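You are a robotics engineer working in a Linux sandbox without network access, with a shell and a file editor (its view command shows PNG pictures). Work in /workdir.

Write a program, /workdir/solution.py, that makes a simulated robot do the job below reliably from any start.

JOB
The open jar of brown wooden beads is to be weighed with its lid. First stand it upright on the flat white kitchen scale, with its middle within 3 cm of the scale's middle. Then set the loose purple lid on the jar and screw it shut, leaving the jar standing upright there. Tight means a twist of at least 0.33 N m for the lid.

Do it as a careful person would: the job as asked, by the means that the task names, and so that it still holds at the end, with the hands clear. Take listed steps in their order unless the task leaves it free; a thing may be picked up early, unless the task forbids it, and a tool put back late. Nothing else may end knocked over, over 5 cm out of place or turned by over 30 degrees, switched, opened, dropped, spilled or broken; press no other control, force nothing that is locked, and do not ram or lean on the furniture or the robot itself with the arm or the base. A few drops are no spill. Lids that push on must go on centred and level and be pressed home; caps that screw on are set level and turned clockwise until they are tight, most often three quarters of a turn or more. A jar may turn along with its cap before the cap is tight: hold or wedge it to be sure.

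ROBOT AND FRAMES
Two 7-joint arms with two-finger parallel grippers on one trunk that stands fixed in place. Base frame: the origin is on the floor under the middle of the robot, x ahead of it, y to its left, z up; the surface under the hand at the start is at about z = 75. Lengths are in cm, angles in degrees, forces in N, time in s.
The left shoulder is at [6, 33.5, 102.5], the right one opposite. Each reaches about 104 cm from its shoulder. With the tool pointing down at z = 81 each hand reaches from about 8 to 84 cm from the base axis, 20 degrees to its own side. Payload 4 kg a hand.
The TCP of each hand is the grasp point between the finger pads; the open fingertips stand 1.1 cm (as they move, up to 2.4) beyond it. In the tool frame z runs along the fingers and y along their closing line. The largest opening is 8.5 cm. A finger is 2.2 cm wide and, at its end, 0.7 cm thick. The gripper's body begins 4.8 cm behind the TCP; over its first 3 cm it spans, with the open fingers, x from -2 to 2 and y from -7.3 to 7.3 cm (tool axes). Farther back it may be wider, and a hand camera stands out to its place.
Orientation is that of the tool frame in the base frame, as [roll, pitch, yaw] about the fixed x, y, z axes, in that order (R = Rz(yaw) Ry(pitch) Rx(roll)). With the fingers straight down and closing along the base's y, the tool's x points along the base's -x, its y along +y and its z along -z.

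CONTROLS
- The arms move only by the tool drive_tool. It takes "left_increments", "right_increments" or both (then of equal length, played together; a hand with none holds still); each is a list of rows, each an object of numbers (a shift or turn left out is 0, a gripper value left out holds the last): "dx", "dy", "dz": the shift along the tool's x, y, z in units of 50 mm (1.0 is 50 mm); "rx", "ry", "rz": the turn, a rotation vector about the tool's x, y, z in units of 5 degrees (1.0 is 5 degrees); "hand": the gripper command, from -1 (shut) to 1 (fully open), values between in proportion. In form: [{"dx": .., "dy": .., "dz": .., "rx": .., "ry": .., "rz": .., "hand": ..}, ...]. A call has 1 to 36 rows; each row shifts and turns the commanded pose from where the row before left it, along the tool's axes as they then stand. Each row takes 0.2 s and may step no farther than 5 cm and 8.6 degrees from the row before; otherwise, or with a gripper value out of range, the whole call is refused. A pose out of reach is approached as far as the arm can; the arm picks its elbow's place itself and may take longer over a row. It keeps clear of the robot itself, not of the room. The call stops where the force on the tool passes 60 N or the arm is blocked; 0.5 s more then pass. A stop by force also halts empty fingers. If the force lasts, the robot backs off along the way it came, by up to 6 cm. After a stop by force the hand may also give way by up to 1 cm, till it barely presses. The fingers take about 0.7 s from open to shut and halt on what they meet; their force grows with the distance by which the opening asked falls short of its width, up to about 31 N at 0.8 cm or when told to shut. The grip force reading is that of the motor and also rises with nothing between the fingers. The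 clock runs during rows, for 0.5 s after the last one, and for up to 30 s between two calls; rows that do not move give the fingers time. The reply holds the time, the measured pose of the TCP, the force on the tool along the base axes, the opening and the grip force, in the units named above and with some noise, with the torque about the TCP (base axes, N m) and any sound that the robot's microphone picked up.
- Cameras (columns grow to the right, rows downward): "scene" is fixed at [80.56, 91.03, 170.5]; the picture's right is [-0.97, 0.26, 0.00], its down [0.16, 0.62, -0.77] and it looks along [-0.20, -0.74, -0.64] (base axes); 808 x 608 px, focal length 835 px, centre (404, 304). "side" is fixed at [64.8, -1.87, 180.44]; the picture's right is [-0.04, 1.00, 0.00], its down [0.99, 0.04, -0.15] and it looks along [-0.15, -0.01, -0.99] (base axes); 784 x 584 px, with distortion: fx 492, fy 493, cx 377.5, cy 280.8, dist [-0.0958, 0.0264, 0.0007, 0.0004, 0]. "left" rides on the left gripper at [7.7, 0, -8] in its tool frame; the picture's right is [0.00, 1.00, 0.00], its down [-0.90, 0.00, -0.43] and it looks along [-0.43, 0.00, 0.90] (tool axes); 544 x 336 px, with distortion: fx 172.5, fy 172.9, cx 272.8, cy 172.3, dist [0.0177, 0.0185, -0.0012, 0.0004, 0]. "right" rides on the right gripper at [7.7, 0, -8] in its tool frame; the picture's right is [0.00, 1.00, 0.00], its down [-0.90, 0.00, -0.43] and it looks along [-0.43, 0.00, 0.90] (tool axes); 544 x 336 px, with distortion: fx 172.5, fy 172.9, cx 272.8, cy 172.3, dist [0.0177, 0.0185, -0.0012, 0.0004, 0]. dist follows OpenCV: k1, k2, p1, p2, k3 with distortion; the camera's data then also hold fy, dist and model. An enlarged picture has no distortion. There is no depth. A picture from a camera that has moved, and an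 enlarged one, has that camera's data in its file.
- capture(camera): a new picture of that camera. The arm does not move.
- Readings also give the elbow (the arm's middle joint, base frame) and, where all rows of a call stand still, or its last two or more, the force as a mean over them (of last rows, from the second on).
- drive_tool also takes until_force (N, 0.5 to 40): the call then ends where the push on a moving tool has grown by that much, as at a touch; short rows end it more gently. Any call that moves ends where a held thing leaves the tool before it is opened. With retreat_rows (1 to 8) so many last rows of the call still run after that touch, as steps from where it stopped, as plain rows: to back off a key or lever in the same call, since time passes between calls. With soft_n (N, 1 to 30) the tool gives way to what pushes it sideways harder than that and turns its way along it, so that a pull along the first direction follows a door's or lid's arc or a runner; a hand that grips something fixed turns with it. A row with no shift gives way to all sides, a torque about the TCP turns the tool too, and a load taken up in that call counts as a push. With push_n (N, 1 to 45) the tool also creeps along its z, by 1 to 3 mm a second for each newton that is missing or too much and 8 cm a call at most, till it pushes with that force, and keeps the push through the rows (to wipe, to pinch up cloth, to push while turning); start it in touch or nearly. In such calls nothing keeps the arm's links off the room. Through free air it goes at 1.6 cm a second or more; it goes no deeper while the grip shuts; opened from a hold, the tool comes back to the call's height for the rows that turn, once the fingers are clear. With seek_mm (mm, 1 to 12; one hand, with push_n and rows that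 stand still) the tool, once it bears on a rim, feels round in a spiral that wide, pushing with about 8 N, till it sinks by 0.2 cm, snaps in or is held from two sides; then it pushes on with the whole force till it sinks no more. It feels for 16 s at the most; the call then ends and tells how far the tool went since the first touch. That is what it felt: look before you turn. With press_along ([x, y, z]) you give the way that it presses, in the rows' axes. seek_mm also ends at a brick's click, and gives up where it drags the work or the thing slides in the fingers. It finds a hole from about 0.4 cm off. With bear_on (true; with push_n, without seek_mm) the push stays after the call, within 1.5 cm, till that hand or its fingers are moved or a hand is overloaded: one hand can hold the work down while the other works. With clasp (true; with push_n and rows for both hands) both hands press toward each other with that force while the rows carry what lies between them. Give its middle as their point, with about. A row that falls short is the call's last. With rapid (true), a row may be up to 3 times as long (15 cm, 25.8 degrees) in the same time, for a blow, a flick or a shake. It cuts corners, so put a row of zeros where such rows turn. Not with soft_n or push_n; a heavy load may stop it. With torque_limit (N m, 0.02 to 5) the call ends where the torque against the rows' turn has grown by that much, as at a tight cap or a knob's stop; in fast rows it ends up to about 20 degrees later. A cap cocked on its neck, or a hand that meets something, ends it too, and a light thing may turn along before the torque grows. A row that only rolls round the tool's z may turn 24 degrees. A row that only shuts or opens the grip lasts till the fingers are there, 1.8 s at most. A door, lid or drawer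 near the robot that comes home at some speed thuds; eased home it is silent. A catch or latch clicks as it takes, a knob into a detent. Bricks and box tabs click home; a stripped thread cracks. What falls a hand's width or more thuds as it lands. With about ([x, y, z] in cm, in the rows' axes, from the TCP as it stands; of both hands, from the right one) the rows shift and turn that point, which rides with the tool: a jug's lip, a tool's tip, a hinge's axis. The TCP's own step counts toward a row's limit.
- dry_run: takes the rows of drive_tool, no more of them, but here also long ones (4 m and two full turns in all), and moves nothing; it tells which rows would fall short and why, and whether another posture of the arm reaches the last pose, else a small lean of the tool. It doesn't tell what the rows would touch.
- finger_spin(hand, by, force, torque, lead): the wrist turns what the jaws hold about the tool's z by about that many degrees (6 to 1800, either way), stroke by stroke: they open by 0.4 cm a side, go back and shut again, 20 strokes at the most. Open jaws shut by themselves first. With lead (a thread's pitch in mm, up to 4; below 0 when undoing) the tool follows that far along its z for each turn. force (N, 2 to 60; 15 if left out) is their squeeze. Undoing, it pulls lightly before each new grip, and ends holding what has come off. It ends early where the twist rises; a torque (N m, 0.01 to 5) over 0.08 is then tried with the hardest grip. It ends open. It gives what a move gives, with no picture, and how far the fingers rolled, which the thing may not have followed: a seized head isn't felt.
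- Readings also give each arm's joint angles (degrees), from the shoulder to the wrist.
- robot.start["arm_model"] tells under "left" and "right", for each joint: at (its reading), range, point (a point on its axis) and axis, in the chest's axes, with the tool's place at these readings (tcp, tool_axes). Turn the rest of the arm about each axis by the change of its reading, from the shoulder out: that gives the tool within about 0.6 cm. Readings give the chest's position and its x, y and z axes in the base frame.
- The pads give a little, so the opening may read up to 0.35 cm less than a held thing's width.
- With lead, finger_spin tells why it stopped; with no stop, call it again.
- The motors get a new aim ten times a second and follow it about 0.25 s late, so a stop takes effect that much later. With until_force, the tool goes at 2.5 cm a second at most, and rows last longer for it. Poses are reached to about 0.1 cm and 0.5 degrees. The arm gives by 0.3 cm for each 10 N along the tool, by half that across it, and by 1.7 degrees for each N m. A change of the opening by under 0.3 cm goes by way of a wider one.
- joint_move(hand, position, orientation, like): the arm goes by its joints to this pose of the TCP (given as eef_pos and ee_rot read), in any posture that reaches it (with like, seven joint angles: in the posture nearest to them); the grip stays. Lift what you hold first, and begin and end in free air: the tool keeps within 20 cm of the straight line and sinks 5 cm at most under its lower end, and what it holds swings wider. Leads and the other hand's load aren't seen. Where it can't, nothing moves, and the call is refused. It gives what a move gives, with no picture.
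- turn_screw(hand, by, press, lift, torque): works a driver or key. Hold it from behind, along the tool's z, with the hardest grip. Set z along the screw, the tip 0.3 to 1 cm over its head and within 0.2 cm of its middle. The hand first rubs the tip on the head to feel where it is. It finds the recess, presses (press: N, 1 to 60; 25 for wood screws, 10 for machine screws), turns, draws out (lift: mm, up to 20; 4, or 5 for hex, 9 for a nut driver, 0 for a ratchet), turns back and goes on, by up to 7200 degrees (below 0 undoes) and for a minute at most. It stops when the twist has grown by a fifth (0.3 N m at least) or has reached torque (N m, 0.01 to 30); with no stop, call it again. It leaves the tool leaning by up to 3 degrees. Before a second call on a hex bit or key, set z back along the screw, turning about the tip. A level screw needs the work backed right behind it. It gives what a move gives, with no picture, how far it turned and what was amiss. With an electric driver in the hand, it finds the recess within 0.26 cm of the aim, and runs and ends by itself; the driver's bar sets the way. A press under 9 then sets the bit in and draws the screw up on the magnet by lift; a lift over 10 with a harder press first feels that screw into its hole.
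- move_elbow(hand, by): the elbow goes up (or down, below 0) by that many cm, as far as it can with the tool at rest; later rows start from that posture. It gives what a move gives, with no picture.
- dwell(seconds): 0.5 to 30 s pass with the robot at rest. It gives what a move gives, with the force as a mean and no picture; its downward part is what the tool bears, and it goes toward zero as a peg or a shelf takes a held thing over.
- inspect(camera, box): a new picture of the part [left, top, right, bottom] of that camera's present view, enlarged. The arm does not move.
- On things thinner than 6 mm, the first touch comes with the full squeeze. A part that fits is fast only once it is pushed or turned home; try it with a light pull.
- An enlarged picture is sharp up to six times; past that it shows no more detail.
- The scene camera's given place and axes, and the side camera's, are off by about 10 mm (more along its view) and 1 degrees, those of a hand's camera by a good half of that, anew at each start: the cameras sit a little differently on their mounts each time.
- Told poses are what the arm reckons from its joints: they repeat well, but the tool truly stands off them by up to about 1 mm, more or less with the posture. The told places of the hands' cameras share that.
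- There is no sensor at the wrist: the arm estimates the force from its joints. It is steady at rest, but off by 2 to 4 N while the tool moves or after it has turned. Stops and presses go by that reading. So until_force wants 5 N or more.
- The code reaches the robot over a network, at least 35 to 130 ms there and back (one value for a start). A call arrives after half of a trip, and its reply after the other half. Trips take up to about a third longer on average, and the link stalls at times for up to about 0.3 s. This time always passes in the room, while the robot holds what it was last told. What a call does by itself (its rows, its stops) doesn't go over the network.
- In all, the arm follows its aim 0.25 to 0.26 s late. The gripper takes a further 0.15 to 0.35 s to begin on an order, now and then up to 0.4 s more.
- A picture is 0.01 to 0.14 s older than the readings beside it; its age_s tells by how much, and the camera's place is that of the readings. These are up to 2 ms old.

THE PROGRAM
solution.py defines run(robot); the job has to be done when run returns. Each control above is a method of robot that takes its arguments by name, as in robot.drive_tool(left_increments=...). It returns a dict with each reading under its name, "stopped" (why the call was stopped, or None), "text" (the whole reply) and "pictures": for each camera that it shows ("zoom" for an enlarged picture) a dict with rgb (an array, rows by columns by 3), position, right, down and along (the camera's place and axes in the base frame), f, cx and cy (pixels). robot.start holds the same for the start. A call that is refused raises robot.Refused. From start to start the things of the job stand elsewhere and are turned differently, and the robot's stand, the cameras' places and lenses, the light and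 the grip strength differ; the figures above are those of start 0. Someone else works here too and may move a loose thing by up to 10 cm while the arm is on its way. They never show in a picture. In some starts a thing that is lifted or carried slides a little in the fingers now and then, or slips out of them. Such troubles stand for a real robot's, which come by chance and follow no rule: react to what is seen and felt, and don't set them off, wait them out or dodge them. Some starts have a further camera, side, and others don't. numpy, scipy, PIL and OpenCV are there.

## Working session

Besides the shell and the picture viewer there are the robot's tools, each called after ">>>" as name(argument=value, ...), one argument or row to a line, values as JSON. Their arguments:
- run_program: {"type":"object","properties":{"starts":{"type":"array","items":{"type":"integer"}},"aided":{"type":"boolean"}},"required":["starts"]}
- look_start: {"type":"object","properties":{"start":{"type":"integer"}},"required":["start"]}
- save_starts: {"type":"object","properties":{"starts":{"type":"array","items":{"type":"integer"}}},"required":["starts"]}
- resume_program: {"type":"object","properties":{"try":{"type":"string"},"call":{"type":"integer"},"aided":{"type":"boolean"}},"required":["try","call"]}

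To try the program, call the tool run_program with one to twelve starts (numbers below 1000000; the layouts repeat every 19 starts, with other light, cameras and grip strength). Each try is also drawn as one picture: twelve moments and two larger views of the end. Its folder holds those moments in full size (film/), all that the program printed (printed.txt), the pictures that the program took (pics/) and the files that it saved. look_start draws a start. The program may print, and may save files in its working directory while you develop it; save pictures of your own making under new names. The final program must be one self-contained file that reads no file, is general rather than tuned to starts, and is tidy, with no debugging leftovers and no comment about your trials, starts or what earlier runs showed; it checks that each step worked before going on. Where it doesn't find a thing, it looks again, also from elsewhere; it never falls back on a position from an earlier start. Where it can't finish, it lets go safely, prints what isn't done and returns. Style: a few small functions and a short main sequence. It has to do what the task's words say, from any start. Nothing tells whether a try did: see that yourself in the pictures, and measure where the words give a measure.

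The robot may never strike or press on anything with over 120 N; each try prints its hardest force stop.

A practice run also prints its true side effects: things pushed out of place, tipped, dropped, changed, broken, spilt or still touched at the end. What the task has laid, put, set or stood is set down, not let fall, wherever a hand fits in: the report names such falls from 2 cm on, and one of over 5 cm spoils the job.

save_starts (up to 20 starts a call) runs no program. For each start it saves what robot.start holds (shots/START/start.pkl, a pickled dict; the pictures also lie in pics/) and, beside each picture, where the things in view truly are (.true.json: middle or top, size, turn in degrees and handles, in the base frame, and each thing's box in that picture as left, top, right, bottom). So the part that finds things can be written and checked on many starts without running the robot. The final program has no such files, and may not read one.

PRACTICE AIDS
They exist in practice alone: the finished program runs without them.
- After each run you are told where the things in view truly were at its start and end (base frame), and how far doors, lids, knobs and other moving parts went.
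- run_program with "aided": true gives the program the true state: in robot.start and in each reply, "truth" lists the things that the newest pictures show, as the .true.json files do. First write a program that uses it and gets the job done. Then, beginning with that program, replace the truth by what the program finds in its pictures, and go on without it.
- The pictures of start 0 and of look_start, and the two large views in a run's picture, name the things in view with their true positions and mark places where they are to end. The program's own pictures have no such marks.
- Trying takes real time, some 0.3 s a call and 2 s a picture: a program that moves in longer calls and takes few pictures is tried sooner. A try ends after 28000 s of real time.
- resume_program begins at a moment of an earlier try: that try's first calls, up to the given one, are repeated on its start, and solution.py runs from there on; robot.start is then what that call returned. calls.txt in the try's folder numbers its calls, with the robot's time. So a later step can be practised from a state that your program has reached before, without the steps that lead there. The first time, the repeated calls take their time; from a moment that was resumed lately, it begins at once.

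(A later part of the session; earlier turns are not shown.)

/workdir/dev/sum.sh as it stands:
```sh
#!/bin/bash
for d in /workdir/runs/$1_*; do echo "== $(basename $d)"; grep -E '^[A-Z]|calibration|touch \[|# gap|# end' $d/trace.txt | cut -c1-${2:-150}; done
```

```bash
cd /workdir/dev && sed -n 305,395p main.py
```

```text
        """Those azimuths at which the arm is neither too folded nor too stretched at that place."""
        wrists = [position - WRIST_TO_TCP * hand_axes(azimuth, lean)[:, 2] for azimuth in azimuths]
        stretches = np.linalg.norm(wrists - SHOULDERS[self.side], axis=1)
        found = [azimuth for azimuth, stretch in zip(azimuths, stretches) if STRETCH[0] < stretch < STRETCH[1]]
        if not found:
            raise Setback(f'the place is out of the {self.side} hand\'s reach')
        return found

    def calibrate(self, jar, views):
        """Measure how the camera sits on its mount from several views of the standing jar; gives the ring's centre."""
        sightings = []
        for azimuth, lean, back, up in views:
            self.move(jar - back * heading(azimuth) + up * UP, hand_axes(azimuth, lean))
            seen = self.camera.look(JAR, jar)
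            if not seen:
                raise Setback('the jar is not where it was')
            sightings.append((seen.picture, (seen.centre - seen.picture.position) @ seen.picture.frame))

        def misfit(unknown):
            pictures = [(remounted(picture, unknown[:6]), local) for picture, local in sightings]
            gaps = [picture.position + picture.frame @ local - unknown[6:] for picture, local in pictures]
            return np.r_[np.ravel(gaps), 0.1 * unknown[:3], 5 * unknown[3:6]]

        solved = least_squares(misfit, np.r_[np.zeros(6), jar])
        trace('calibration', solved.x[:3], np.degrees(solved.x[3:6]), solved.x[6:], solved.fun[:-6])  # DEBUG
        if np.abs(solved.fun[:-6]).max() > 0.3 or np.linalg.norm(solved.x[:3]) > 2.0:
            raise Setback('the views of the jar do not agree')
        self.camera.error = self.camera.error + solved.x[:6]
        return solved.x[6:]

    def held(self, seen):
        """A thing's place and axis in the tool frame; a tilt within the noise of the fit counts as none."""
        return Grip((seen.centre - self.position) @ self.axes, (seen.axis if tilt(seen.axis) > 6 else UP) @ self.axes)

    def place_of(self, grip):
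        return self.position + self.axes @ grip.centre


def upright_pose(grip, centre, axes):
    """The pose nearest to axes that holds the gripped thing upright at centre."""
    axes = Rotation.from_rotvec(np.cross(axes @ grip.axis, UP)).as_matrix() @ axes
    return centre - axes @ grip.centre, axes


class Cell:
    """The two hands, all cameras, and what is known of the things."""

    def __init__(self, robot):
        self.left, self.right = Hand(robot, 'left'), Hand(robot, 'right')
        self.fixed = [Camera(robot, name) for name in ('side', 'scene') if name in robot.start['pictures']]
        self.jar = self.lid = self.scale = None
        self.jar_stands, self.turned = False, 0.0

    def views(self, hand):
        """Pictures to search in: the hand's own, the other cameras', then the left hand's from elsewhere."""
        other = self.left if hand is self.right else self.right
        for camera in (hand.camera, other.camera, *self.fixed):
            yield camera, camera.capture()
        for lookout in LOOKOUTS:
            self.left.swing(lookout, hand_axes(LID_AZIMUTH, LID_LEAN))
            yield self.left.camera, self.left.camera.capture()

    def find(self, hand, shape):
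        """The centre of the jar's ring or of the lid, wherever on the table or the scale it stands."""
        for camera, picture in self.views(hand):
            for guess in spot_round(picture, shape, TABLE_Z + SCALE_THICK / 2 + shape.top, BENCH, 3):
                seen = camera.look(shape, guess)
                if seen and seen.quality > 0.7:
                    return seen.centre
        raise Setback(f'the {shape.name} is nowhere to be seen')

    def find_scale(self):
        """See where the scale is now; a partly hidden one counts if it has not moved."""
        if self.scale:
            scale = spot_scale(self.left.camera.capture(), around(self.scale.centre, 26))
            trace('scale near', scale)  # DEBUG
            if scale.score > 0.62 or (scale.score > 0.4 and apart(scale.centre, self.scale.centre) < 1.5):
                self.scale = scale
                return scale.centre
        for _, picture in self.views(self.left):
            scale = spot_scale(picture, BENCH)
            trace('scale', scale)  # DEBUG
            if scale.score > 0.62:
                self.scale = scale
                return scale.centre
        raise Setback('the scale is nowhere to be seen')

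    def watch_scale(self):
        self.left.swing(self.scale.centre + [-19, 9, 28], hand_axes(LID_AZIMUTH, LID_LEAN))
        return self.find_scale()
```

>>> run_program(
  starts=[5,8,9,10,11,13,14,15,16,17,18],
  aided=true,
)

```text
start 5: the program ran to its end; ended at 249 s after 200 calls; force stops 0; side effects: none; picture: runs/014_start5/film.png
truly, at the start (base frame, cm): bead jar middle [63.4, -4.5, 79.6], turned -153.0 degrees; kitchen scale middle [83.0, 16.0, 75.9], turned -86.0 degrees; lid middle [58.0, 10.0, 75.7], turned -90.0 degrees; winder crank middle [60.3, 34.5, 80.2], turned to 0.0 degrees (shut 0.0, open 360.0); winder spool middle [70.4, 34.5, 80.7], turned to 0.0 degrees (shut 0.0, open 360.0); kitchen scale tare button middle [74.8, 9.9, 76.9], slid to -0.0 (shut 0.0, open 0.2); left bead box latch middle [71.4, -29.2, 75.6], turned to 70.0 degrees (shut 0.0, open 70.0); right bead box latch middle [67.2, -38.4, 75.6], turned to 70.0 degrees (shut 0.0, open 70.0); index card middle [73.0, -5.0, 75.1], turned -85.0 degrees; bead box lid middle [75.7, -36.7, 76.1], turned to 184.0 degrees (shut 0.0, open 184.0)
truly, at the end (base frame, cm): bead jar middle [83.4, 15.8, 81.4], turned -159.0 degrees; kitchen scale middle [83.0, 16.0, 75.9], turned -86.0 degrees; index card middle [73.0, -5.0, 75.1], turned -85.0 degrees; kitchen scale tare button middle [74.8, 9.9, 76.9], slid to -0.0 (shut 0.0, open 0.2); lid middle [83.4, 15.8, 85.7], turned -10.0 degrees; rubber stamp middle [88.0, -8.0, 78.9], turned -82.0 degrees; winder crank middle [60.3, 34.5, 80.2], turned to 0.0 degrees (shut 0.0, open 360.0); winder spool middle [70.4, 34.5, 80.7], turned to 0.0 degrees (shut 0.0, open 360.0); glue pot switch middle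 [99.4, 0.0, 77.0], turned to 12.0 degrees (shut 12.0, open -12.0); left bead box latch middle [71.4, -29.2, 75.6], turned to 70.0 degrees (shut 0.0, open 70.0); glue pot middle [106.0, 0.0, 77.8], turned -90.0 degrees; bead box lid middle [75.7, -36.7, 76.1], turned to 184.0 degrees (shut 0.0, open 184.0); right bead box latch middle [67.2, -38.4, 75.6], turned to 70.0 degrees (shut 0.0, open 70.0); ink pad middle [110.0, -21.0, 75.8], turned -90.0 degrees; elastic cord hank middle [95.2, -37.1, 75.5], turned -90.0 degrees
truly, parts that move: winder crank turns from 0 (shut) to 360 (open) degrees: 0 at the start, 0 to 0 on the way, 0 at the end; winder spool turns from 0 (shut) to 360 (open) degrees: 0 at the start, 0 to 0 on the way, 0 at the end; kitchen scale tare button slides from 0 (shut) to 2 (open) mm: -0 at the start, -0 to -0 on the way, -0 at the end; left bead box latch turns from 0 (shut) to 70 (open) degrees: 70 at the start, 70 to 70 on the way, 70 at the end; right bead box latch turns from 0 (shut) to 70 (open) degrees: 70 at the start, 70 to 70 on the way, 70 at the end; bead box lid turns from 0 (shut) to 184 (open) degrees: 184 at the start, 184 to 184 on the way, 184 at the end; glue pot switch turns from 12 (shut) to -12 (open) degrees: 12 at the start, 12 to 12 on the way, 12 at the end; desk lamp switch slides from 0 (shut) to 2 (open) mm: -0 at the start, -0 to -0 on the way, -0 at the end
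The jar stands 0.3 cm from the middle of the scale.
The lid did not go over the neck; aiming again.
The lid stopped after 279 degrees, at 0.76 N m.
Done: the shut jar stands 0.6 cm from the middle of the scale.

start 8: the program ran to its end; ended at 237 s after 195 calls; force stops 0; side effects: none; picture: runs/014_start8/film.png
truly, at the start (base frame, cm): bead jar middle [50.4, -33.7, 79.6], turned 4.0 degrees; kitchen scale middle [78.0, 11.0, 75.9], turned -86.0 degrees; right bead box latch middle [62.2, -43.4, 75.6], turned to 70.0 degrees (shut 0.0, open 70.0); left bead box latch middle [66.4, -34.2, 75.6], turned to 70.0 degrees (shut 0.0, open 70.0); bead box lid middle [70.7, -41.7, 76.1], turned to 184.0 degrees (shut 0.0, open 184.0); lid middle [53.0, 5.0, 75.7], turned -90.0 degrees; winder crank middle [55.3, 29.5, 80.2], turned to 0.0 degrees (shut 0.0, open 360.0); winder spool middle [65.4, 29.5, 80.7], turned to 0.0 degrees (shut 0.0, open 360.0); kitchen scale tare button middle [69.8, 4.9, 76.9], slid to -0.0 (shut 0.0, open 0.2); index card middle [68.0, -10.0, 75.1], turned -85.0 degrees
truly, at the end (base frame, cm): bead jar middle [78.4, 11.2, 81.4], turned 3.0 degrees; kitchen scale middle [78.0, 11.0, 75.9], turned -86.0 degrees; index card middle [68.0, -10.0, 75.1], turned -85.0 degrees; kitchen scale tare button middle [69.8, 4.9, 76.9], slid to -0.0 (shut 0.0, open 0.2); lid middle [78.4, 11.2, 85.7], turned -3.0 degrees; rubber stamp middle [83.0, -13.0, 78.9], turned -82.0 degrees; winder spool middle [65.4, 29.5, 80.7], turned to 0.0 degrees (shut 0.0, open 360.0); winder crank middle [55.3, 29.5, 80.2], turned to 0.0 degrees (shut 0.0, open 360.0); glue pot switch middle [94.4, -5.0, 77.0], turned to 12.0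 degrees (shut 12.0, open -12.0); left bead box latch middle [66.4, -34.2, 75.6], turned to 70.0 degrees (shut 0.0, open 70.0); glue pot middle [101.0, -5.0, 77.8], turned -90.0 degrees; bead box lid middle [70.7, -41.7, 76.1], turned to 184.0 degrees (shut 0.0, open 184.0); ink pad middle [105.0, -26.0, 75.8], turned -90.0 degrees; right bead box latch middle [62.2, -43.4, 75.6], turned to 70.0 degrees (shut 0.0, open 70.0); elastic cord hank middle [90.2, -42.1, 75.5], turned -90.0 degrees
truly, parts that move: right bead box latch turns from 0 (shut) to 70 (open) degrees: 70 at the start, 70 to 70 on the way, 70 at the end; left bead box latch turns from 0 (shut) to 70 (open) degrees: 70 at the start, 70 to 70 on the way, 70 at the end; bead box lid turns from 0 (shut) to 184 (open) degrees: 184 at the start, 184 to 184 on the way, 184 at the end; winder crank turns from 0 (shut) to 360 (open) degrees: 0 at the start, 0 to 0 on the way, 0 at the end; winder spool turns from 0 (shut) to 360 (open) degrees: 0 at the start, 0 to 0 on the way, 0 at the end; kitchen scale tare button slides from 0 (shut) to 2 (open) mm: -0 at the start, -0 to -0 on the way, -0 at the end; glue pot switch turns from 12 (shut) to -12 (open) degrees: 12 at the start, 12 to 12 on the way, 12 at the end; desk lamp switch slides from 0 (shut) to 2 (open) mm: -0 at the start, -0 to -0 on the way, -0 at the end
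The jar stands 0.2 cm from the middle of the scale.
The lid stopped after 278 degrees, at 0.59 N m.
Done: the shut jar stands 0.2 cm from the middle of the scale.

start 9: the program ran to its end; ended at 255 s after 215 calls; force stops 0; side effects: none; picture: runs/014_start9/film.png
truly, at the start (base frame, cm): bead jar middle [42.6, -8.8, 79.6], turned -55.0 degrees; kitchen scale middle [78.0, 11.0, 75.9], turned -86.0 degrees; winder crank middle [55.3, 29.5, 80.2], turned to 0.0 degrees (shut 0.0, open 360.0); lid middle [53.0, 5.0, 75.7], turned -90.0 degrees; winder spool middle [65.4, 29.5, 80.7], turned to 0.0 degrees (shut 0.0, open 360.0)
truly, at the end (base frame, cm): bead jar middle [78.4, 11.0, 81.4], turned -71.0 degrees; kitchen scale middle [78.0, 11.0, 75.9], turned -86.0 degrees; index card middle [68.0, -10.0, 75.1], turned -85.0 degrees; kitchen scale tare button middle [69.8, 4.9, 76.9], slid to -0.0 (shut 0.0, open 0.2); lid middle [78.4, 11.0, 85.7], turned 6.0 degrees; rubber stamp middle [83.0, -13.0, 78.9], turned -82.0 degrees; winder crank middle [55.3, 29.5, 80.2], turned to 0.0 degrees (shut 0.0, open 360.0); winder spool middle [65.4, 29.5, 80.7], turned to 0.0 degrees (shut 0.0, open 360.0); glue pot switch middle [94.4, -5.0, 77.0], turned to 12.0 degrees (shut 12.0, open -12.0); left bead box latch middle [66.5, -34.2, 75.6], turned to 70.0 degrees (shut 0.0, open 70.0); glue pot middle [101.0, -5.0, 77.8], turned -90.0 degrees; bead box lid middle [70.7, -41.7, 76.1], turned to 184.0 degrees (shut 0.0, open 184.0); ink pad middle [105.0, -26.0, 75.8], turned -90.0 degrees; right bead box latch middle [62.3, -43.3, 75.6], turned to 70.0 degrees (shut 0.0, open 70.0); elastic cord hank middle [90.3, -42.1,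 75.5], turned -90.0 degrees
truly, parts that move: winder crank turns from 0 (shut) to 360 (open) degrees: 0 at the start, 0 to 0 on the way, 0 at the end; winder spool turns from 0 (shut) to 360 (open) degrees: 0 at the start, 0 to 0 on the way, 0 at the end; kitchen scale tare button slides from 0 (shut) to 2 (open) mm: -0 at the start, -0 to -0 on the way, -0 at the end; left bead box latch turns from 0 (shut) to 70 (open) degrees: 70 at the start, 70 to 70 on the way, 70 at the end; right bead box latch turns from 0 (shut) to 70 (open) degrees: 70 at the start, 70 to 70 on the way, 70 at the end; bead box lid turns from 0 (shut) to 184 (open) degrees: 184 at the start, 184 to 184 on the way, 184 at the end; glue pot switch turns from 12 (shut) to -12 (open) degrees: 12 at the start, 12 to 12 on the way, 12 at the end; desk lamp switch slides from 0 (shut) to 2 (open) mm: -0 at the start, -0 to -0 on the way, -0 at the end
Setback: the jar slid down onto the table.
The jar stands 0.3 cm from the middle of the scale.
The lid stopped after 266 degrees, at 0.70 N m.
Done: the shut jar stands 0.3 cm from the middle of the scale.

start 10: the program ran to its end; ended at 260 s after 216 calls; force stops 0; side effects: none; picture: runs/014_start10/film.png
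truly, at the start (base frame, cm): bead jar middle [60.5, -20.4, 79.6], turned 143.0 degrees; kitchen scale middle [78.0, 16.0, 75.9], turned -86.0 degrees; right bead box latch middle [62.2, -38.4, 75.6], turned to 70.0 degrees (shut 0.0, open 70.0); left bead box latch middle [66.4, -29.2, 75.6], turned to 70.0 degrees (shut 0.0, open 70.0); lid middle [53.0, 10.0, 75.7], turned -90.0 degrees; bead box lid middle [70.7, -36.7, 76.1], turned to 184.0 degrees (shut 0.0, open 184.0); winder crank middle [55.3, 34.5, 80.2], turned to 0.0 degrees (shut 0.0, open 360.0); index card middle [68.0, -5.0, 75.1], turned -85.0 degrees; kitchen scale tare button middle [69.8, 9.9, 76.9], slid to -0.0 (shut 0.0, open 0.2)
truly, at the end (base frame, cm): bead jar middle [78.4, 16.7, 81.4], turned 140.0 degrees; kitchen scale middle [78.0, 16.0, 75.9], turned -86.0 degrees; index card middle [68.0, -5.0, 75.1], turned -85.0 degrees; kitchen scale tare button middle [69.8, 9.9, 76.9], slid to -0.0 (shut 0.0, open 0.2); lid middle [78.4, 16.7, 85.7], turned 7.0 degrees; rubber stamp middle [83.0, -8.0, 78.9], turned -82.0 degrees; winder crank middle [55.3, 34.5, 80.2], turned to 0.0 degrees (shut 0.0, open 360.0); winder spool middle [65.4, 34.5, 80.7], turned to 0.0 degrees (shut 0.0, open 360.0); glue pot switch middle [94.4, 0.0, 77.0], turned to 12.0 degrees (shut 12.0, open -12.0); left bead box latch middle [66.4, -29.2, 75.6], turned to 70.0 degrees (shut 0.0, open 70.0); glue pot middle [101.0, 0.0, 77.8], turned -90.0 degrees; bead box lid middle [70.7, -36.7, 76.1], turned to 184.0 degrees (shut 0.0, open 184.0); ink pad middle [105.0, -21.0, 75.8], turned -90.0 degrees; right bead box latch middle [62.2, -38.4, 75.6], turned to 70.0 degrees (shut 0.0, open 70.0)
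truly, parts that move: right bead box latch turns from 0 (shut) to 70 (open) degrees: 70 at the start, 70 to 70 on the way, 70 at the end; left bead box latch turns from 0 (shut) to 70 (open) degrees: 70 at the start, 70 to 70 on the way, 70 at the end; bead box lid turns from 0 (shut) to 184 (open) degrees: 184 at the start, 184 to 184 on the way, 184 at the end; winder crank turns from 0 (shut) to 360 (open) degrees: 0 at the start, 0 to 0 on the way, 0 at the end; kitchen scale tare button slides from 0 (shut) to 2 (open) mm: -0 at the start, -0 to -0 on the way, -0 at the end; winder spool turns from 0 (shut) to 360 (open) degrees: 0 at the start, 0 to 0 on the way, 0 at the end; glue pot switch turns from 12 (shut) to -12 (open) degrees: 12 at the start, 12 to 12 on the way, 12 at the end; felt flower turns from 0 (shut) to 55 (open) degrees: 0.2 at the start, 0.2 to 0.2 on the way, 0.2 at the end
The jar stands 0.9 cm from the middle of the scale.
Setback: the left hand did not get to its place: stopped in row 14 (left hand): the held thing left the tool; the commanded pose is now the measured one.
The lid is not where it was; looking again.
The lid stopped after 281 degrees, at 0.77 N m.
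Done: the shut jar stands 0.7 cm from the middle of the scale.

start 11: the program ran to its end; ended at 248 s after 200 calls; force stops 0; side effects: none; picture: runs/014_start11/film.png
truly, at the start (base frame, cm): bead jar middle [41.6, -28.1, 79.6], turned -90.0 degrees; kitchen scale middle [73.0, 16.0, 75.9], turned -86.0 degrees; lid middle [48.0, 10.0, 75.7], turned -90.0 degrees; kitchen scale tare button middle [64.8, 9.9, 76.9], slid to -0.0 (shut 0.0, open 0.2); index card middle [63.0, -5.0, 75.1], turned -85.0 degrees; winder crank middle [50.3, 34.5, 80.2], turned to 0.0 degrees (shut 0.0, open 360.0); winder spool middle [60.4, 34.5, 80.7], turned to 0.0 degrees (shut 0.0, open 360.0); rubber stamp middle [78.0, -8.0, 78.9], turned -82.0 degrees; left bead box latch middle [61.4, -29.2, 75.6], turned to 70.0 degrees (shut 0.0, open 70.0); right bead box latch middle [57.2, -38.4, 75.6], turned to 70.0 degrees (shut 0.0, open 70.0)
truly, at the end (base frame, cm): bead jar middle [73.1, 16.1, 81.4], turned -100.0 degrees; kitchen scale middle [73.0, 16.0, 75.9], turned -86.0 degrees; index card middle [63.0, -5.0, 75.1], turned -85.0 degrees; kitchen scale tare button middle [64.8, 9.9, 76.9], slid to -0.0 (shut 0.0, open 0.2); lid middle [73.1, 16.1, 85.7], turned -1.0 degrees; rubber stamp middle [78.0, -8.0, 78.9], turned -82.0 degrees; winder crank middle [50.3, 34.5, 80.2], turned to 0.0 degrees (shut 0.0, open 360.0); winder spool middle [60.4, 34.5, 80.7], turned to 0.0 degrees (shut 0.0, open 360.0); glue pot switch middle [89.4, 0.0, 77.0], turned to 12.0 degrees (shut 12.0, open -12.0); left bead box latch middle [61.4, -29.2, 75.6], turned to 70.0 degrees (shut 0.0, open 70.0); glue pot middle [96.0, 0.0, 77.8], turned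 -90.0 degrees; bead box lid middle [65.7, -36.7, 76.1], turned to 184.0 degrees (shut 0.0, open 184.0); right bead box latch middle [57.2, -38.4, 75.6], turned to 70.0 degrees (shut 0.0, open 70.0); ink pad middle [100.0, -21.0, 75.8], turned -90.0 degrees; elastic cord hank middle [85.2, -37.1, 75.5], turned -90.0 degrees
truly, parts that move: kitchen scale tare button slides from 0 (shut) to 2 (open) mm: -0 at the start, -0 to -0 on the way, -0 at the end; winder crank turns from 0 (shut) to 360 (open) degrees: 0 at the start, 0 to 0 on the way, 0 at the end; winder spool turns from 0 (shut) to 360 (open) degrees: 0 at the start, 0 to 0 on the way, 0 at the end; left bead box latch turns from 0 (shut) to 70 (open) degrees: 70 at the start, 70 to 70 on the way, 70 at the end; right bead box latch turns from 0 (shut) to 70 (open) degrees: 70 at the start, 70 to 70 on the way, 70 at the end; bead box lid turns from 0 (shut) to 184 (open) degrees: 184 at the start, 184 to 184 on the way, 184 at the end; glue pot switch turns from 12 (shut) to -12 (open) degrees: 12 at the start, 12 to 12 on the way, 12 at the end; desk lamp switch slides from 0 (shut) to 2 (open) mm: -0 at the start, -0 to -0 on the way, -0 at the end
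The jar stands 0.2 cm from the middle of the scale.
The lid stopped after 276 degrees, at 0.76 N m.
Done: the shut jar stands 0.2 cm from the middle of the scale.

start 13: the program ran to its end; ended at 246 s after 198 calls; force stops 0; side effects: none; picture: runs/014_start13/film.png
truly, at the start (base frame, cm): bead jar middle [39.1, -13.3, 79.6], turned -115.0 degrees; kitchen scale middle [78.0, 6.0, 75.9], turned -86.0 degrees; winder crank middle [55.3, 24.5, 80.2], turned to 0.0 degrees (shut 0.0, open 360.0); lid middle [53.0, 0.0, 75.7], turned -90.0 degrees; winder spool middle [65.4, 24.5, 80.7], turned to 0.0 degrees (shut 0.0, open 360.0); kitchen scale tare button middle [69.8, -0.1, 76.9], slid to -0.0 (shut 0.0, open 0.2); index card middle [68.0, -15.0, 75.1], turned -85.0 degrees
truly, at the end (base frame, cm): bead jar middle [77.9, 6.1, 81.4], turned -161.0 degrees; kitchen scale middle [78.0, 6.0, 75.9], turned -86.0 degrees; index card middle [68.0, -15.0, 75.1], turned -85.0 degrees; kitchen scale tare button middle [69.8, -0.1, 76.9], slid to -0.0 (shut 0.0, open 0.2); lid middle [77.9, 6.1, 85.7], turned -5.0 degrees; rubber stamp middle [83.0, -18.0, 78.9], turned -82.0 degrees; winder crank middle [55.3, 24.5, 80.2], turned to 0.0 degrees (shut 0.0, open 360.0); winder spool middle [65.4, 24.5, 80.7], turned to 0.0 degrees (shut 0.0, open 360.0); glue pot switch middle [94.4, -10.0, 77.0], turned to 12.0 degrees (shut 12.0, open -12.0); left bead box latch middle [66.4, -39.2, 75.6], turned to 70.0 degrees (shut 0.0, open 70.0); glue pot middle [101.0, -10.0, 77.8], turned -90.0 degrees; bead box lid middle [70.7, -46.7, 76.1], turned to 184.0 degrees (shut 0.0, open 184.0); right bead box latch middle [62.2, -48.4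, 75.6], turned to 70.0 degrees (shut 0.0, open 70.0); ink pad middle [105.0, -31.0, 75.8], turned -90.0 degrees
truly, parts that move: winder crank turns from 0 (shut) to 360 (open) degrees: 0 at the start, 0 to 0 on the way, 0 at the end; winder spool turns from 0 (shut) to 360 (open) degrees: 0 at the start, 0 to 0 on the way, 0 at the end; kitchen scale tare button slides from 0 (shut) to 2 (open) mm: -0 at the start, -0 to -0 on the way, -0 at the end; left bead box latch turns from 0 (shut) to 70 (open) degrees: 70 at the start, 70 to 70 on the way, 70 at the end; right bead box latch turns from 0 (shut) to 70 (open) degrees: 70 at the start, 70 to 70 on the way, 70 at the end; bead box lid turns from 0 (shut) to 184 (open) degrees: 184 at the start, 184 to 184 on the way, 184 at the end; glue pot switch turns from 12 (shut) to -12 (open) degrees: 12 at the start, 12 to 12 on the way, 12 at the end; desk lamp switch slides from 0 (shut) to 2 (open) mm: -0 at the start, -0 to -0 on the way, -0 at the end
The jar stands 0.1 cm from the middle of the scale.
The lid stopped after 278 degrees, at 0.64 N m.
Done: the shut jar stands 0.1 cm from the middle of the scale.

start 14: the program ran to its end; ended at 374 s after 304 calls; force stops 0; side effects: none; picture: runs/014_start14/film.png
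truly, at the start (base frame, cm): bead jar middle [52.1, -7.6, 79.6], turned -102.0 degrees; kitchen scale middle [78.0, 11.0, 75.9], turned -86.0 degrees; index card middle [68.0, -10.0, 75.1], turned -85.0 degrees; winder crank middle [55.3, 29.5, 80.2], turned to 0.0 degrees (shut 0.0, open 360.0); left bead box latch middle [66.5, -34.2, 75.6], turned to 70.0 degrees (shut 0.0, open 70.0); lid middle [53.0, 5.0, 75.7], turned -90.0 degrees; right bead box latch middle [62.3, -43.3, 75.6], turned to 70.0 degrees (shut 0.0, open 70.0); winder spool middle [65.4, 29.5, 80.7], turned to 0.0 degrees (shut 0.0, open 360.0); bead box lid middle [70.7, -41.7, 76.1], turned to 184.0 degrees (shut 0.0, open 184.0); kitchen scale tare button middle [69.8, 4.9, 76.9], slid to -0.0 (shut 0.0, open 0.2); rubber stamp middle [83.0, -13.0, 78.9], turned -82.0 degrees
truly, at the end (base frame, cm): bead jar middle [78.0, 11.2, 81.4], turned -107.0 degrees; kitchen scale middle [78.0, 11.0, 75.9], turned -86.0 degrees; index card middle [68.0, -10.0, 75.1], turned -85.0 degrees; kitchen scale tare button middle [69.8, 4.9, 76.9], slid to -0.0 (shut 0.0, open 0.2); lid middle [78.0, 11.2, 85.7], turned 0.0 degrees; rubber stamp middle [83.0, -13.0, 78.9], turned -82.0 degrees; winder crank middle [55.3, 29.5, 80.2], turned to 0.0 degrees (shut 0.0, open 360.0); winder spool middle [65.4, 29.5, 80.7], turned to 0.0 degrees (shut 0.0, open 360.0); glue pot switch middle [94.4, -5.0, 77.0], turned to 12.0 degrees (shut 12.0, open -12.0); left bead box latch middle [66.5, -34.2, 75.6], turned to 70.0 degrees (shut 0.0, open 70.0); glue pot middle [101.0, -5.0, 77.8], turned -90.0 degrees; bead box lid middle [70.7, -41.7, 76.1], turned to 184.0 degrees (shut 0.0, open 184.0); right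 bead box latch middle [62.3, -43.3, 75.6], turned to 70.0 degrees (shut 0.0, open 70.0); ink pad middle [105.0, -26.0, 75.8], turned -90.0 degrees; elastic cord hank middle [90.3, -42.1, 75.5], turned -90.0 degrees
truly, parts that move: winder crank turns from 0 (shut) to 360 (open) degrees: 0 at the start, 0 to 0 on the way, 0 at the end; left bead box latch turns from 0 (shut) to 70 (open) degrees: 70 at the start, 70 to 70 on the way, 70 at the end; right bead box latch turns from 0 (shut) to 70 (open) degrees: 70 at the start, 70 to 70 on the way, 70 at the end; winder spool turns from 0 (shut) to 360 (open) degrees: 0 at the start, 0 to 0 on the way, 0 at the end; bead box lid turns from 0 (shut) to 184 (open) degrees: 184 at the start, 184 to 184 on the way, 184 at the end; kitchen scale tare button slides from 0 (shut) to 2 (open) mm: -0 at the start, -0 to -0 on the way, -0 at the end; glue pot switch turns from 12 (shut) to -12 (open) degrees: 12 at the start, 12 to 12 on the way, 12 at the end; desk lamp switch slides from 0 (shut) to 2 (open) mm: -0 at the start, -0 to -0 on the way, -0 at the end
The jar stands 0.1 cm from the middle of the scale.
The lid did not go over the neck; aiming again.
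The lid did not go over the neck; aiming again.
The lid did not go over the neck; aiming again.
The lid did not go over the neck; aiming again.
The lid did not go over the neck; aiming again.
The lid did not go over the neck; aiming again.
Setback: the lid does not go over the neck.
The lid did not go over the neck; aiming again.
The lid stopped after 273 degrees, at 0.65 N m.
Done: the shut jar stands 0.3 cm from the middle of the scale.

start 15: the program ran to its end; ended at 252 s after 198 calls; force stops 0; side effects: none; picture: runs/014_start15/film.png
truly, at the start (base frame, cm): bead jar middle [55.2, -37.3, 79.6], turned -118.0 degrees; kitchen scale middle [83.0, 6.0, 75.9], turned -86.0 degrees; lid middle [58.0, 0.0, 75.7], turned -90.0 degrees; winder crank middle [60.3, 24.5, 80.2], turned to 0.0 degrees (shut 0.0, open 360.0); right bead box latch middle [67.2, -48.4, 75.6], turned to 70.0 degrees (shut 0.0, open 70.0); left bead box latch middle [71.4, -39.2, 75.6], turned to 70.0 degrees (shut 0.0, open 70.0); winder spool middle [70.4, 24.5, 80.7], turned to 0.0 degrees (shut 0.0, open 360.0); bead box lid middle [75.7, -46.7, 76.1], turned to 184.0 degrees (shut 0.0, open 184.0)
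truly, at the end (base frame, cm): bead jar middle [83.1, 6.1, 81.4], turned -130.0 degrees; kitchen scale middle [83.0, 6.0, 75.9], turned -86.0 degrees; index card middle [73.0, -15.0, 75.1], turned -85.0 degrees; kitchen scale tare button middle [74.8, -0.1, 76.9], slid to -0.0 (shut 0.0, open 0.2); lid middle [83.1, 6.1, 85.7], turned -6.0 degrees; rubber stamp middle [88.0, -18.0, 78.9], turned -82.0 degrees; winder crank middle [60.3, 24.5, 80.2], turned to 0.0 degrees (shut 0.0, open 360.0); winder spool middle [70.4, 24.5, 80.7], turned to 0.0 degrees (shut 0.0, open 360.0); glue pot switch middle [99.4, -10.0, 77.0], turned to 12.0 degrees (shut 12.0, open -12.0); left bead box latch middle [71.4, -39.2, 75.6], turned to 70.0 degrees (shut 0.0, open 70.0); glue pot middle [106.0, -10.0, 77.8], turned -90.0 degrees; bead box lid middle [75.7, -46.7, 76.1], turned to 184.0 degrees (shut 0.0, open 184.0); right bead box latch middle [67.2, -48.4, 75.6], turned to 70.0 degrees (shut 0.0, open 70.0); ink pad middle [110.0, -31.0, 75.8], turned -90.0 degrees; elastic cord hank middle [95.2, -47.1, 75.5], turned -90.0 degrees
truly, parts that move: winder crank turns from 0 (shut) to 360 (open) degrees: 0 at the start, 0 to 0 on the way, 0 at the end; right bead box latch turns from 0 (shut) to 70 (open) degrees: 70 at the start, 70 to 70 on the way, 70 at the end; left bead box latch turns from 0 (shut) to 70 (open) degrees: 70 at the start, 70 to 70 on the way, 70 at the end; winder spool turns from 0 (shut) to 360 (open) degrees: 0 at the start, 0 to 0 on the way, 0 at the end; bead box lid turns from 0 (shut) to 184 (open) degrees: 184 at the start, 184 to 184 on the way, 184 at the end; kitchen scale tare button slides from 0 (shut) to 2 (open) mm: -0 at the start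, -0 to -0 on the way, -0 at the end; glue pot switch turns from 12 (shut) to -12 (open) degrees: 12 at the start, 12 to 12 on the way, 12 at the end; desk lamp switch slides from 0 (shut) to 2 (open) mm: -0 at the start, -0 to -0 on the way, -0 at the end
The jar stands 0.3 cm from the middle of the scale.
The lid stopped after 276 degrees, at 0.71 N m.
Done: the shut jar stands 0.3 cm from the middle of the scale.

start 16: the program ran to its end; ended at 226 s after 189 calls; force stops 0; side effects: none; picture: runs/014_start16/film.png
truly, at the start (base frame, cm): bead jar middle [53.6, -18.3, 79.6], turned -87.0 degrees; kitchen scale middle [78.0, 16.0, 75.9], turned -86.0 degrees; lid middle [53.0, 10.0, 75.7], turned -90.0 degrees; right bead box latch middle [62.2, -38.4, 75.6], turned to 70.0 degrees (shut 0.0, open 70.0); winder crank middle [55.3, 34.5, 80.2], turned to 0.0 degrees (shut 0.0, open 360.0); left bead box latch middle [66.4, -29.2, 75.6], turned to 70.0 degrees (shut 0.0, open 70.0); bead box lid middle [70.7, -36.7, 76.1], turned to 184.0 degrees (shut 0.0, open 184.0); winder spool middle [65.4, 34.5, 80.7], turned to 0.0 degrees (shut 0.0, open 360.0); kitchen scale tare button middle [69.8, 9.9, 76.9], slid to -0.0 (shut 0.0, open 0.2); index card middle [68.0, -5.0, 75.1], turned -85.0 degrees
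truly, at the end (base frame, cm): bead jar middle [78.2, 16.1, 81.4], turned -87.0 degrees; kitchen scale middle [78.0, 16.0, 75.9], turned -86.0 degrees; index card middle [68.0, -5.0, 75.1], turned -85.0 degrees; kitchen scale tare button middle [69.8, 9.9, 76.9], slid to -0.0 (shut 0.0, open 0.2); lid middle [78.2, 16.1, 85.7], turned -1.0 degrees; rubber stamp middle [83.0, -8.0, 78.9], turned -82.0 degrees; winder spool middle [65.4, 34.5, 80.7], turned to 0.0 degrees (shut 0.0, open 360.0); winder crank middle [55.3, 34.5, 80.2], turned to 0.0 degrees (shut 0.0, open 360.0); glue pot switch middle [94.4, 0.0, 77.0], turned to 12.0 degrees (shut 12.0, open -12.0); left bead box latch middle [66.4, -29.2, 75.6], turned to 70.0 degrees (shut 0.0, open 70.0); glue pot middle [101.0, 0.0, 77.8], turned -90.0 degrees; bead box lid middle [70.7, -36.7, 76.1], turned to 184.0 degrees (shut 0.0, open 184.0); right bead box latch middle [62.2, -38.4, 75.6], turned to 70.0 degrees (shut 0.0, open 70.0); ink pad middle [105.0, -21.0, 75.8], turned -90.0 degrees; elastic cord hank middle [90.2, -37.1, 75.5], turned -90.0 degrees
truly, parts that move: right bead box latch turns from 0 (shut) to 70 (open) degrees: 70 at the start, 70 to 70 on the way, 70 at the end; winder crank turns from 0 (shut) to 360 (open) degrees: 0 at the start, 0 to 0 on the way, 0 at the end; left bead box latch turns from 0 (shut) to 70 (open) degrees: 70 at the start, 70 to 70 on the way, 70 at the end; bead box lid turns from 0 (shut) to 184 (open) degrees: 184 at the start, 184 to 184 on the way, 184 at the end; winder spool turns from 0 (shut) to 360 (open) degrees: 0 at the start, 0 to 0 on the way, 0 at the end; kitchen scale tare button slides from 0 (shut) to 2 (open) mm: -0 at the start, -0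 to -0 on the way, -0 at the end; glue pot switch turns from 12 (shut) to -12 (open) degrees: 12 at the start, 12 to 12 on the way, 12 at the end; desk lamp switch slides from 0 (shut) to 2 (open) mm: -0 at the start, -0 to -0 on the way, -0 at the end
The jar stands 0.3 cm from the middle of the scale.
The lid stopped after 276 degrees, at 0.59 N m.
Done: the shut jar stands 0.3 cm from the middle of the scale.

start 17: the program ran to its end; ended at 241 s after 195 calls; force stops 0; side effects: none; picture: runs/014_start17/film.png
truly, at the start (base frame, cm): bead jar middle [56.7, -16.8, 79.6], turned -121.0 degrees; kitchen scale middle [78.0, 16.0, 75.9], turned -86.0 degrees; lid middle [53.0, 10.0, 75.7], turned -90.0 degrees; winder crank middle [55.3, 34.5, 80.2], turned to 0.0 degrees (shut 0.0, open 360.0); winder spool middle [65.4, 34.5, 80.7], turned to 0.0 degrees (shut 0.0, open 360.0); kitchen scale tare button middle [69.8, 9.9, 76.9], slid to -0.0 (shut 0.0, open 0.2); left bead box latch middle [66.4, -29.2, 75.6], turned to 70.0 degrees (shut 0.0, open 70.0); right bead box latch middle [62.2, -38.4, 75.6], turned to 70.0 degrees (shut 0.0, open 70.0); bead box lid middle [70.7, -36.7, 76.1], turned to 184.0 degrees (shut 0.0, open 184.0); index card middle [68.0, -5.0, 75.1], turned -85.0 degrees
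truly, at the end (base frame, cm): bead jar middle [78.1, 16.0, 81.4], turned -129.0 degrees; kitchen scale middle [78.0, 16.0, 75.9], turned -86.0 degrees; index card middle [68.0, -5.0, 75.1], turned -85.0 degrees; kitchen scale tare button middle [69.8, 9.9, 76.9], slid to -0.0 (shut 0.0, open 0.2); lid middle [78.1, 16.0, 85.7], turned -8.0 degrees; rubber stamp middle [83.0, -8.0, 78.9], turned -82.0 degrees; winder crank middle [55.3, 34.5, 80.2], turned to 0.0 degrees (shut 0.0, open 360.0); winder spool middle [65.4, 34.5, 80.7], turned to 0.0 degrees (shut 0.0, open 360.0); glue pot switch middle [94.4, 0.0, 77.0], turned to 12.0 degrees (shut 12.0, open -12.0); left bead box latch middle [66.4, -29.2, 75.6], turned to 70.0 degrees (shut 0.0, open 70.0); glue pot middle [101.0, 0.0, 77.8], turned -90.0 degrees; bead box lid middle [70.7, -36.7, 76.1], turned to 184.0 degrees (shut 0.0, open 184.0); right bead box latch middle [62.2, -38.4, 75.6], turned to 70.0 degrees (shut 0.0, open 70.0); ink pad middle [105.0, -21.0, 75.8], turned -90.0 degrees; elastic cord hank middle [90.2, -37.1, 75.5], turned -90.0 degrees
truly, parts that move: winder crank turns from 0 (shut) to 360 (open) degrees: 0 at the start, 0 to 0 on the way, 0 at the end; winder spool turns from 0 (shut) to 360 (open) degrees: 0 at the start, 0 to 0 on the way, 0 at the end; kitchen scale tare button slides from 0 (shut) to 2 (open) mm: -0 at the start, -0 to -0 on the way, -0 at the end; left bead box latch turns from 0 (shut) to 70 (open) degrees: 70 at the start, 70 to 70 on the way, 70 at the end; right bead box latch turns from 0 (shut) to 70 (open) degrees: 70 at the start, 70 to 70 on the way, 70 at the end; bead box lid turns from 0 (shut) to 184 (open) degrees: 184 at the start, 184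 to 184 on the way, 184 at the end; glue pot switch turns from 12 (shut) to -12 (open) degrees: 12 at the start, 12 to 12 on the way, 12 at the end; desk lamp switch slides from 0 (shut) to 2 (open) mm: -0 at the start, -0 to -0 on the way, -0 at the end
The jar stands 0.2 cm from the middle of the scale.
The lid stopped after 281 degrees, at 0.82 N m.
Done: the shut jar stands 0.2 cm from the middle of the scale.

start 18: the program ran to its end; ended at 237 s after 188 calls; force stops 0; side effects: none; picture: runs/014_start18/film.png
truly, at the start (base frame, cm): bead jar middle [56.9, -3.9, 79.6], turned -31.0 degrees; kitchen scale middle [83.0, 11.0, 75.9], turned -86.0 degrees; winder crank middle [60.3, 29.5, 80.2], turned to 0.0 degrees (shut 0.0, open 360.0); winder spool middle [70.4, 29.5, 80.7], turned to 0.0 degrees (shut 0.0, open 360.0); lid middle [58.0, 5.0, 75.7], turned -90.0 degrees; kitchen scale tare button middle [74.8, 4.9, 76.9], slid to -0.0 (shut 0.0, open 0.2)
truly, at the end (base frame, cm): bead jar middle [82.8, 11.1, 81.4], turned -33.0 degrees; kitchen scale middle [83.0, 11.0, 75.9], turned -86.0 degrees; index card middle [73.0, -10.0, 75.1], turned -85.0 degrees; kitchen scale tare button middle [74.8, 4.9, 76.9], slid to -0.0 (shut 0.0, open 0.2); lid middle [82.8, 11.1, 85.7], turned -1.0 degrees; rubber stamp middle [88.0, -13.0, 78.9], turned -82.0 degrees; winder crank middle [60.3, 29.5, 80.2], turned to 0.0 degrees (shut 0.0, open 360.0); winder spool middle [70.4, 29.5, 80.7], turned to 0.0 degrees (shut 0.0, open 360.0); glue pot switch middle [99.4, -5.0, 77.0], turned to 12.0 degrees (shut 12.0, open -12.0); left bead box latch middle [71.4, -34.2, 75.6], turned to 70.0 degrees (shut 0.0, open 70.0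); glue pot middle [106.0, -5.0, 77.8], turned -90.0 degrees; bead box lid middle [75.7, -41.7, 76.1], turned to 184.0 degrees (shut 0.0, open 184.0); ink pad middle [110.0, -26.0, 75.8], turned -90.0 degrees; elastic cord hank middle [95.2, -42.1, 75.5], turned -90.0 degrees
truly, parts that move: winder crank turns from 0 (shut) to 360 (open) degrees: 0 at the start, 0 to 0 on the way, 0 at the end; winder spool turns from 0 (shut) to 360 (open) degrees: 0 at the start, 0 to 0 on the way, 0 at the end; kitchen scale tare button slides from 0 (shut) to 2 (open) mm: -0 at the start, -0 to -0 on the way, -0 at the end; left bead box latch turns from 0 (shut) to 70 (open) degrees: 70 at the start, 70 to 70 on the way, 70 at the end; right bead box latch turns from 0 (shut) to 70 (open) degrees: 70 at the start, 70 to 70 on the way, 70 at the end; bead box lid turns from 0 (shut) to 184 (open) degrees: 184 at the start, 184 to 184 on the way, 184 at the end; glue pot switch turns from 12 (shut) to -12 (open) degrees: 12 at the start, 12 to 12 on the way, 12 at the end; desk lamp switch slides from 0 (shut) to 2 (open) mm: -0 at the start, -0 to -0 on the way, -0 at the end
The jar stands 0.2 cm from the middle of the scale.
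The lid stopped after 276 degrees, at 0.64 N m.
Done: the shut jar stands 0.2 cm from the middle of the scale.
```

```bash
cd /workdir && dev/sum.sh 014 170
```

```text
== 014_start10
   # calibration [-0.17  0.15  0.52] [ 0.12 -0.11 -0.02] [ 60.48 -20.46  82.9 ] [-0.    0.   -0.01 -0.01  0.01  0.02  0.01  0.01  0.02  0.   -0.02 -0.02]
The jar stands 0.9 cm from the middle of the scale.
   # calibration [ 0.32 -0.68  0.85] [ 0.1  -0.45 -0.45] [78.44 16.93 84.45] [-0.02 -0.02  0.04 -0.01  0.02 -0.02  0.01 -0.01 -0.03 -0.01  0.01 -0.01  0.02 -0.02 -0.    0
   # touch [ 0.05 -0.07 -0.44]
Setback: the left hand did not get to its place: stopped in row 14 (left hand): the held thing left the tool; the commanded pose is now the measured one.
The lid is not where it was; looking again.
   # touch [ 0.07 -0.08 -0.44]
   # gap [-0.01 -0.01  1.99] [-0.04  0.02  1.94]
The lid stopped after 281 degrees, at 0.77 N m.
   # end [ 0.07 -0.27  1.68]
Done: the shut jar stands 0.7 cm from the middle of the scale.
== 014_start11
   # calibration [-0.63 -0.55  0.35] [-0.05 -0.54  0.09] [ 41.53 -28.11  82.94] [ 0.01  0.02  0.    0.01 -0.01  0.01 -0.   -0.   -0.02 -0.01 -0.01  0.01]
The jar stands 0.2 cm from the middle of the scale.
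   # calibration [-0.24 -0.41 -0.64] [-0.49 -0.06 -0.15] [73.26 16.11 84.38] [ 0.02 -0.   -0.02  0.02 -0.    0.02  0.02  0.01 -0.   -0.03 -0.01 -0.01  0.01 -0.02  0.02 -0
   # touch [ 0.01 -0.   -0.33]
   # gap [-0.    0.01  2.09] [ 0.01 -0.02  2.09]
The lid stopped after 276 degrees, at 0.76 N m.
   # end [ 0.16 -0.15  1.63]
Done: the shut jar stands 0.2 cm from the middle of the scale.
== 014_start13
   # calibration [-0.18 -0.45 -0.46] [-0.38  0.21 -0.  ] [ 39.06 -13.38  82.67] [-0.02  0.01  0.02  0.02 -0.01 -0.01 -0.   -0.02  0.    0.    0.02 -0.01]
The jar stands 0.1 cm from the middle of the scale.
   # calibration [-0.43 -0.29 -0.3 ] [ 0.56 -0.24  0.06] [77.97  6.19 84.42] [ 0.03 -0.02 -0.05  0.02 -0.   -0.04 -0.01 -0.01  0.06 -0.02 -0.    0.02  0.01 -0.   -0.02 -0
   # touch [ 0.08  0.01 -0.41]
   # gap [-0.02  0.02  2.02] [-0.01  0.01  1.99]
The lid stopped after 278 degrees, at 0.64 N m.
   # end [ 0.09 -0.15  1.64]
Done: the shut jar stands 0.1 cm from the middle of the scale.
== 014_start14
   # calibration [ 0.06  0.26 -0.38] [ 0.36  0.15 -0.03] [52.13 -7.53 82.88] [-0.   -0.02 -0.01 -0.01  0.01  0.03  0.01 -0.01  0.01  0.01  0.01 -0.03]
The jar stands 0.1 cm from the middle of the scale.
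   # calibration [-0.11  0.25  0.13] [ 0.44 -0.15  0.69] [77.84 11.34 84.54] [ 0.05 -0.03 -0.07  0.03  0.06 -0.07 -0.   -0.01  0.11 -0.04 -0.02  0.07  0.02  0.03 -0.03 -0
   # touch [-0.02 -0.1  -0.51]
   # gap [0.01 0.02 2.86] [0.01 0.02 2.86]
The lid did not go over the neck; aiming again.
   # gap [0.08 0.04 2.85] [0.07 0.05 2.83]
The lid did not go over the neck; aiming again.
   # gap [ 0.03 -0.05  2.83] [ 0.03 -0.03  2.88]
The lid did not go over the neck; aiming again.
   # gap [0.03 0.11 2.86] [0.03 0.11 2.86]
The lid did not go over the neck; aiming again.
   # gap [-0.04  0.05  2.86] [-0.07  0.06  2.87]
The lid did not go over the neck; aiming again.
   # gap [ 0.01 -0.14  2.85] [-0.01 -0.14  2.84]
The lid did not go over the neck; aiming again.
Setback: the lid does not go over the neck.
   # touch [ 0.01  0.   -0.54]
   # gap [0.02 0.02 2.9 ] [0.03 0.04 2.85]
The lid did not go over the neck; aiming again.
   # gap [-0.03 -0.06  2.08] [-0.01 -0.04  2.11]
The lid stopped after 273 degrees, at 0.65 N m.
   # end [ 0.37 -0.05  1.71]
Done: the shut jar stands 0.3 cm from the middle of the scale.
== 014_start15
   # calibration [-0.26 -0.07 -0.68] [ 0.12  0.05 -0.04] [ 55.23 -37.32  82.75] [-0.01 -0.    0.01 -0.01  0.    0.   -0.01 -0.02  0.04  0.03  0.02 -0.05]
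The jar stands 0.3 cm from the middle of the scale.
   # calibration [-0.31 -0.05 -0.62] [-0.34 -0.03 -0.2 ] [83.09  6.15 84.29] [ 0.02 -0.   -0.01  0.02  0.   -0.    0.    0.   -0.   -0.02 -0.01  0.01  0.   -0.02 -0.   -0
   # touch [ 0.08 -0.08 -0.24]
   # gap [-0.07  0.04  2.02] [-0.07  0.02  2.  ]
The lid stopped after 276 degrees, at 0.71 N m.
   # end [ 0.12 -0.11  1.61]
Done: the shut jar stands 0.3 cm from the middle of the scale.
== 014_start16
   # calibration [ 0.19 -0.59 -0.32] [ 0.05 -0.02 -0.05] [ 53.65 -18.32  82.85] [ 0.    0.01  0.02 -0.01 -0.01 -0.   -0.01 -0.01  0.02  0.02  0.01 -0.04]
The jar stands 0.3 cm from the middle of the scale.
   # calibration [ 0.03  0.46 -0.43] [ 0.28  0.01 -0.32] [78.36 16.2  84.35] [ 0.02 -0.01 -0.06  0.02  0.01 -0.03  0.   -0.02  0.03 -0.03  0.01  0.01 -0.02 -0.02 -0.01  0
   # touch [ 0.02 -0.03 -0.31]
   # gap [0.01 0.02 1.98] [0.01 0.   1.97]
The lid stopped after 276 degrees, at 0.59 N m.
   # end [ 0.19 -0.15  1.65]
Done: the shut jar stands 0.3 cm from the middle of the scale.
== 014_start17
   # calibration [ 0.17 -0.04  0.2 ] [0.61 0.08 0.03] [ 56.75 -16.81  82.86] [ 0.   -0.01 -0.03 -0.01  0.01 -0.    0.02 -0.    0.07 -0.01  0.   -0.03]
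The jar stands 0.2 cm from the middle of the scale.
   # calibration [0.03 0.24 0.3 ] [ 0.66 -0.22  0.17] [78.16 16.05 84.48] [ 0.02 -0.02 -0.06 -0.    0.   -0.04 -0.   -0.02  0.06 -0.02  0.02  0.04  0.03  0.01 -0.02 -0.03
   # touch [ 0.12 -0.04 -0.45]
   # gap [-0.03  0.01  1.99] [-0.03  0.03  2.  ]
The lid stopped after 281 degrees, at 0.82 N m.
   # end [ 0.19 -0.2   1.64]
Done: the shut jar stands 0.2 cm from the middle of the scale.
== 014_start18
   # calibration [-0.53 -0.03 -0.29] [-0.13  0.09 -0.07] [56.96 -4.03 82.97] [-0.02  0.01 -0.01 -0.   -0.    0.03 -0.01 -0.01  0.01  0.03  0.   -0.03]
The jar stands 0.2 cm from the middle of the scale.
   # calibration [ 0.07 -0.55 -0.27] [0.58 0.1  0.03] [82.86 11.31 84.4 ] [-0.    0.   -0.01  0.02 -0.   -0.06 -0.01 -0.02  0.02 -0.    0.01  0.03  0.    0.   -0.   -0.01
   # touch [ 0.03  0.01 -0.4 ]
   # gap [-0.01  0.01  1.96] [-0.    0.03  1.97]
The lid stopped after 276 degrees, at 0.64 N m.
   # end [ 0.11 -0.13  1.59]
Done: the shut jar stands 0.2 cm from the middle of the scale.
== 014_start5
   # calibration [ 0.36  0.48 -1.54] [-0.46  0.31 -0.02] [63.41 -4.51 82.51] [-0.01  0.   -0.02 -0.   -0.02 -0.   -0.01 -0.03  0.    0.02  0.05  0.02]
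The jar stands 0.3 cm from the middle of the scale.
   # calibration [-0.28 -0.17 -0.02] [-0.32 -0.29  0.12] [83.26 15.86 84.31] [ 0.02 -0.02 -0.02  0.01  0.   -0.03  0.   -0.01  0.02 -0.03 -0.    0.01  0.03 -0.    0.02 -0
   # touch [ 0.05 -0.05 -0.44]
   # gap [ 0.03 -0.01  2.8 ] [-0.   -0.03  2.79]
The lid did not go over the neck; aiming again.
   # gap [-0.07 -0.01  2.04] [-0.07  0.02  2.07]
The lid stopped after 279 degrees, at 0.76 N m.
   # end [ 0.2  -0.17  1.59]
Done: the shut jar stands 0.6 cm from the middle of the scale.
== 014_start8
   # calibration [ 0.58 -0.48  0.63] [ 0.26  0.24 -0.02] [ 50.37 -33.71  83.04] [ 0.    0.01 -0.02 -0.   -0.01  0.02  0.02  0.01  0.03 -0.02 -0.01 -0.03]
The jar stands 0.2 cm from the middle of the scale.
   # calibration [-0.07 -0.07  0.76] [-0.07  0.07 -0.05] [78.6  11.4  84.57] [ 0.01 -0.    0.01 -0.01  0.03  0.01  0.    0.02 -0.03  0.01 -0.02  0.01  0.02 -0.02 -0.01 -0
   # touch [ 0.07 -0.01 -0.49]
   # gap [-0.04 -0.04  2.  ] [-0.   -0.    1.97]
The lid stopped after 278 degrees, at 0.59 N m.
   # end [ 0.14 -0.04  1.66]
Done: the shut jar stands 0.2 cm from the middle of the scale.
== 014_start9
   # calibration [-0.13 -0.63  1.02] [0.15 0.01 0.04] [42.55 -8.74 83.06] [-0.01  0.02  0.    0.01 -0.01  0.02  0.01  0.02  0.03 -0.01 -0.02 -0.05]
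Setback: the jar slid down onto the table.
The jar stands 0.3 cm from the middle of the scale.
   # calibration [-0.19 -0.12  0.61] [ 0.62 -0.03 -0.04] [78.41 10.82 84.47] [ 0.02 -0.01 -0.04  0.    0.03 -0.04  0.   -0.01  0.03 -0.03  0.    0.04  0.03 -0.02 -0.02 -0
   # touch [ 0.01 -0.03 -0.47]
   # gap [-0.06  0.03  2.02] [-0.08  0.06  2.01]
The lid stopped after 266 degrees, at 0.70 N m.
   # end [ 0.13 -0.07  1.65]
Done: the shut jar stands 0.3 cm from the middle of the scale.
```

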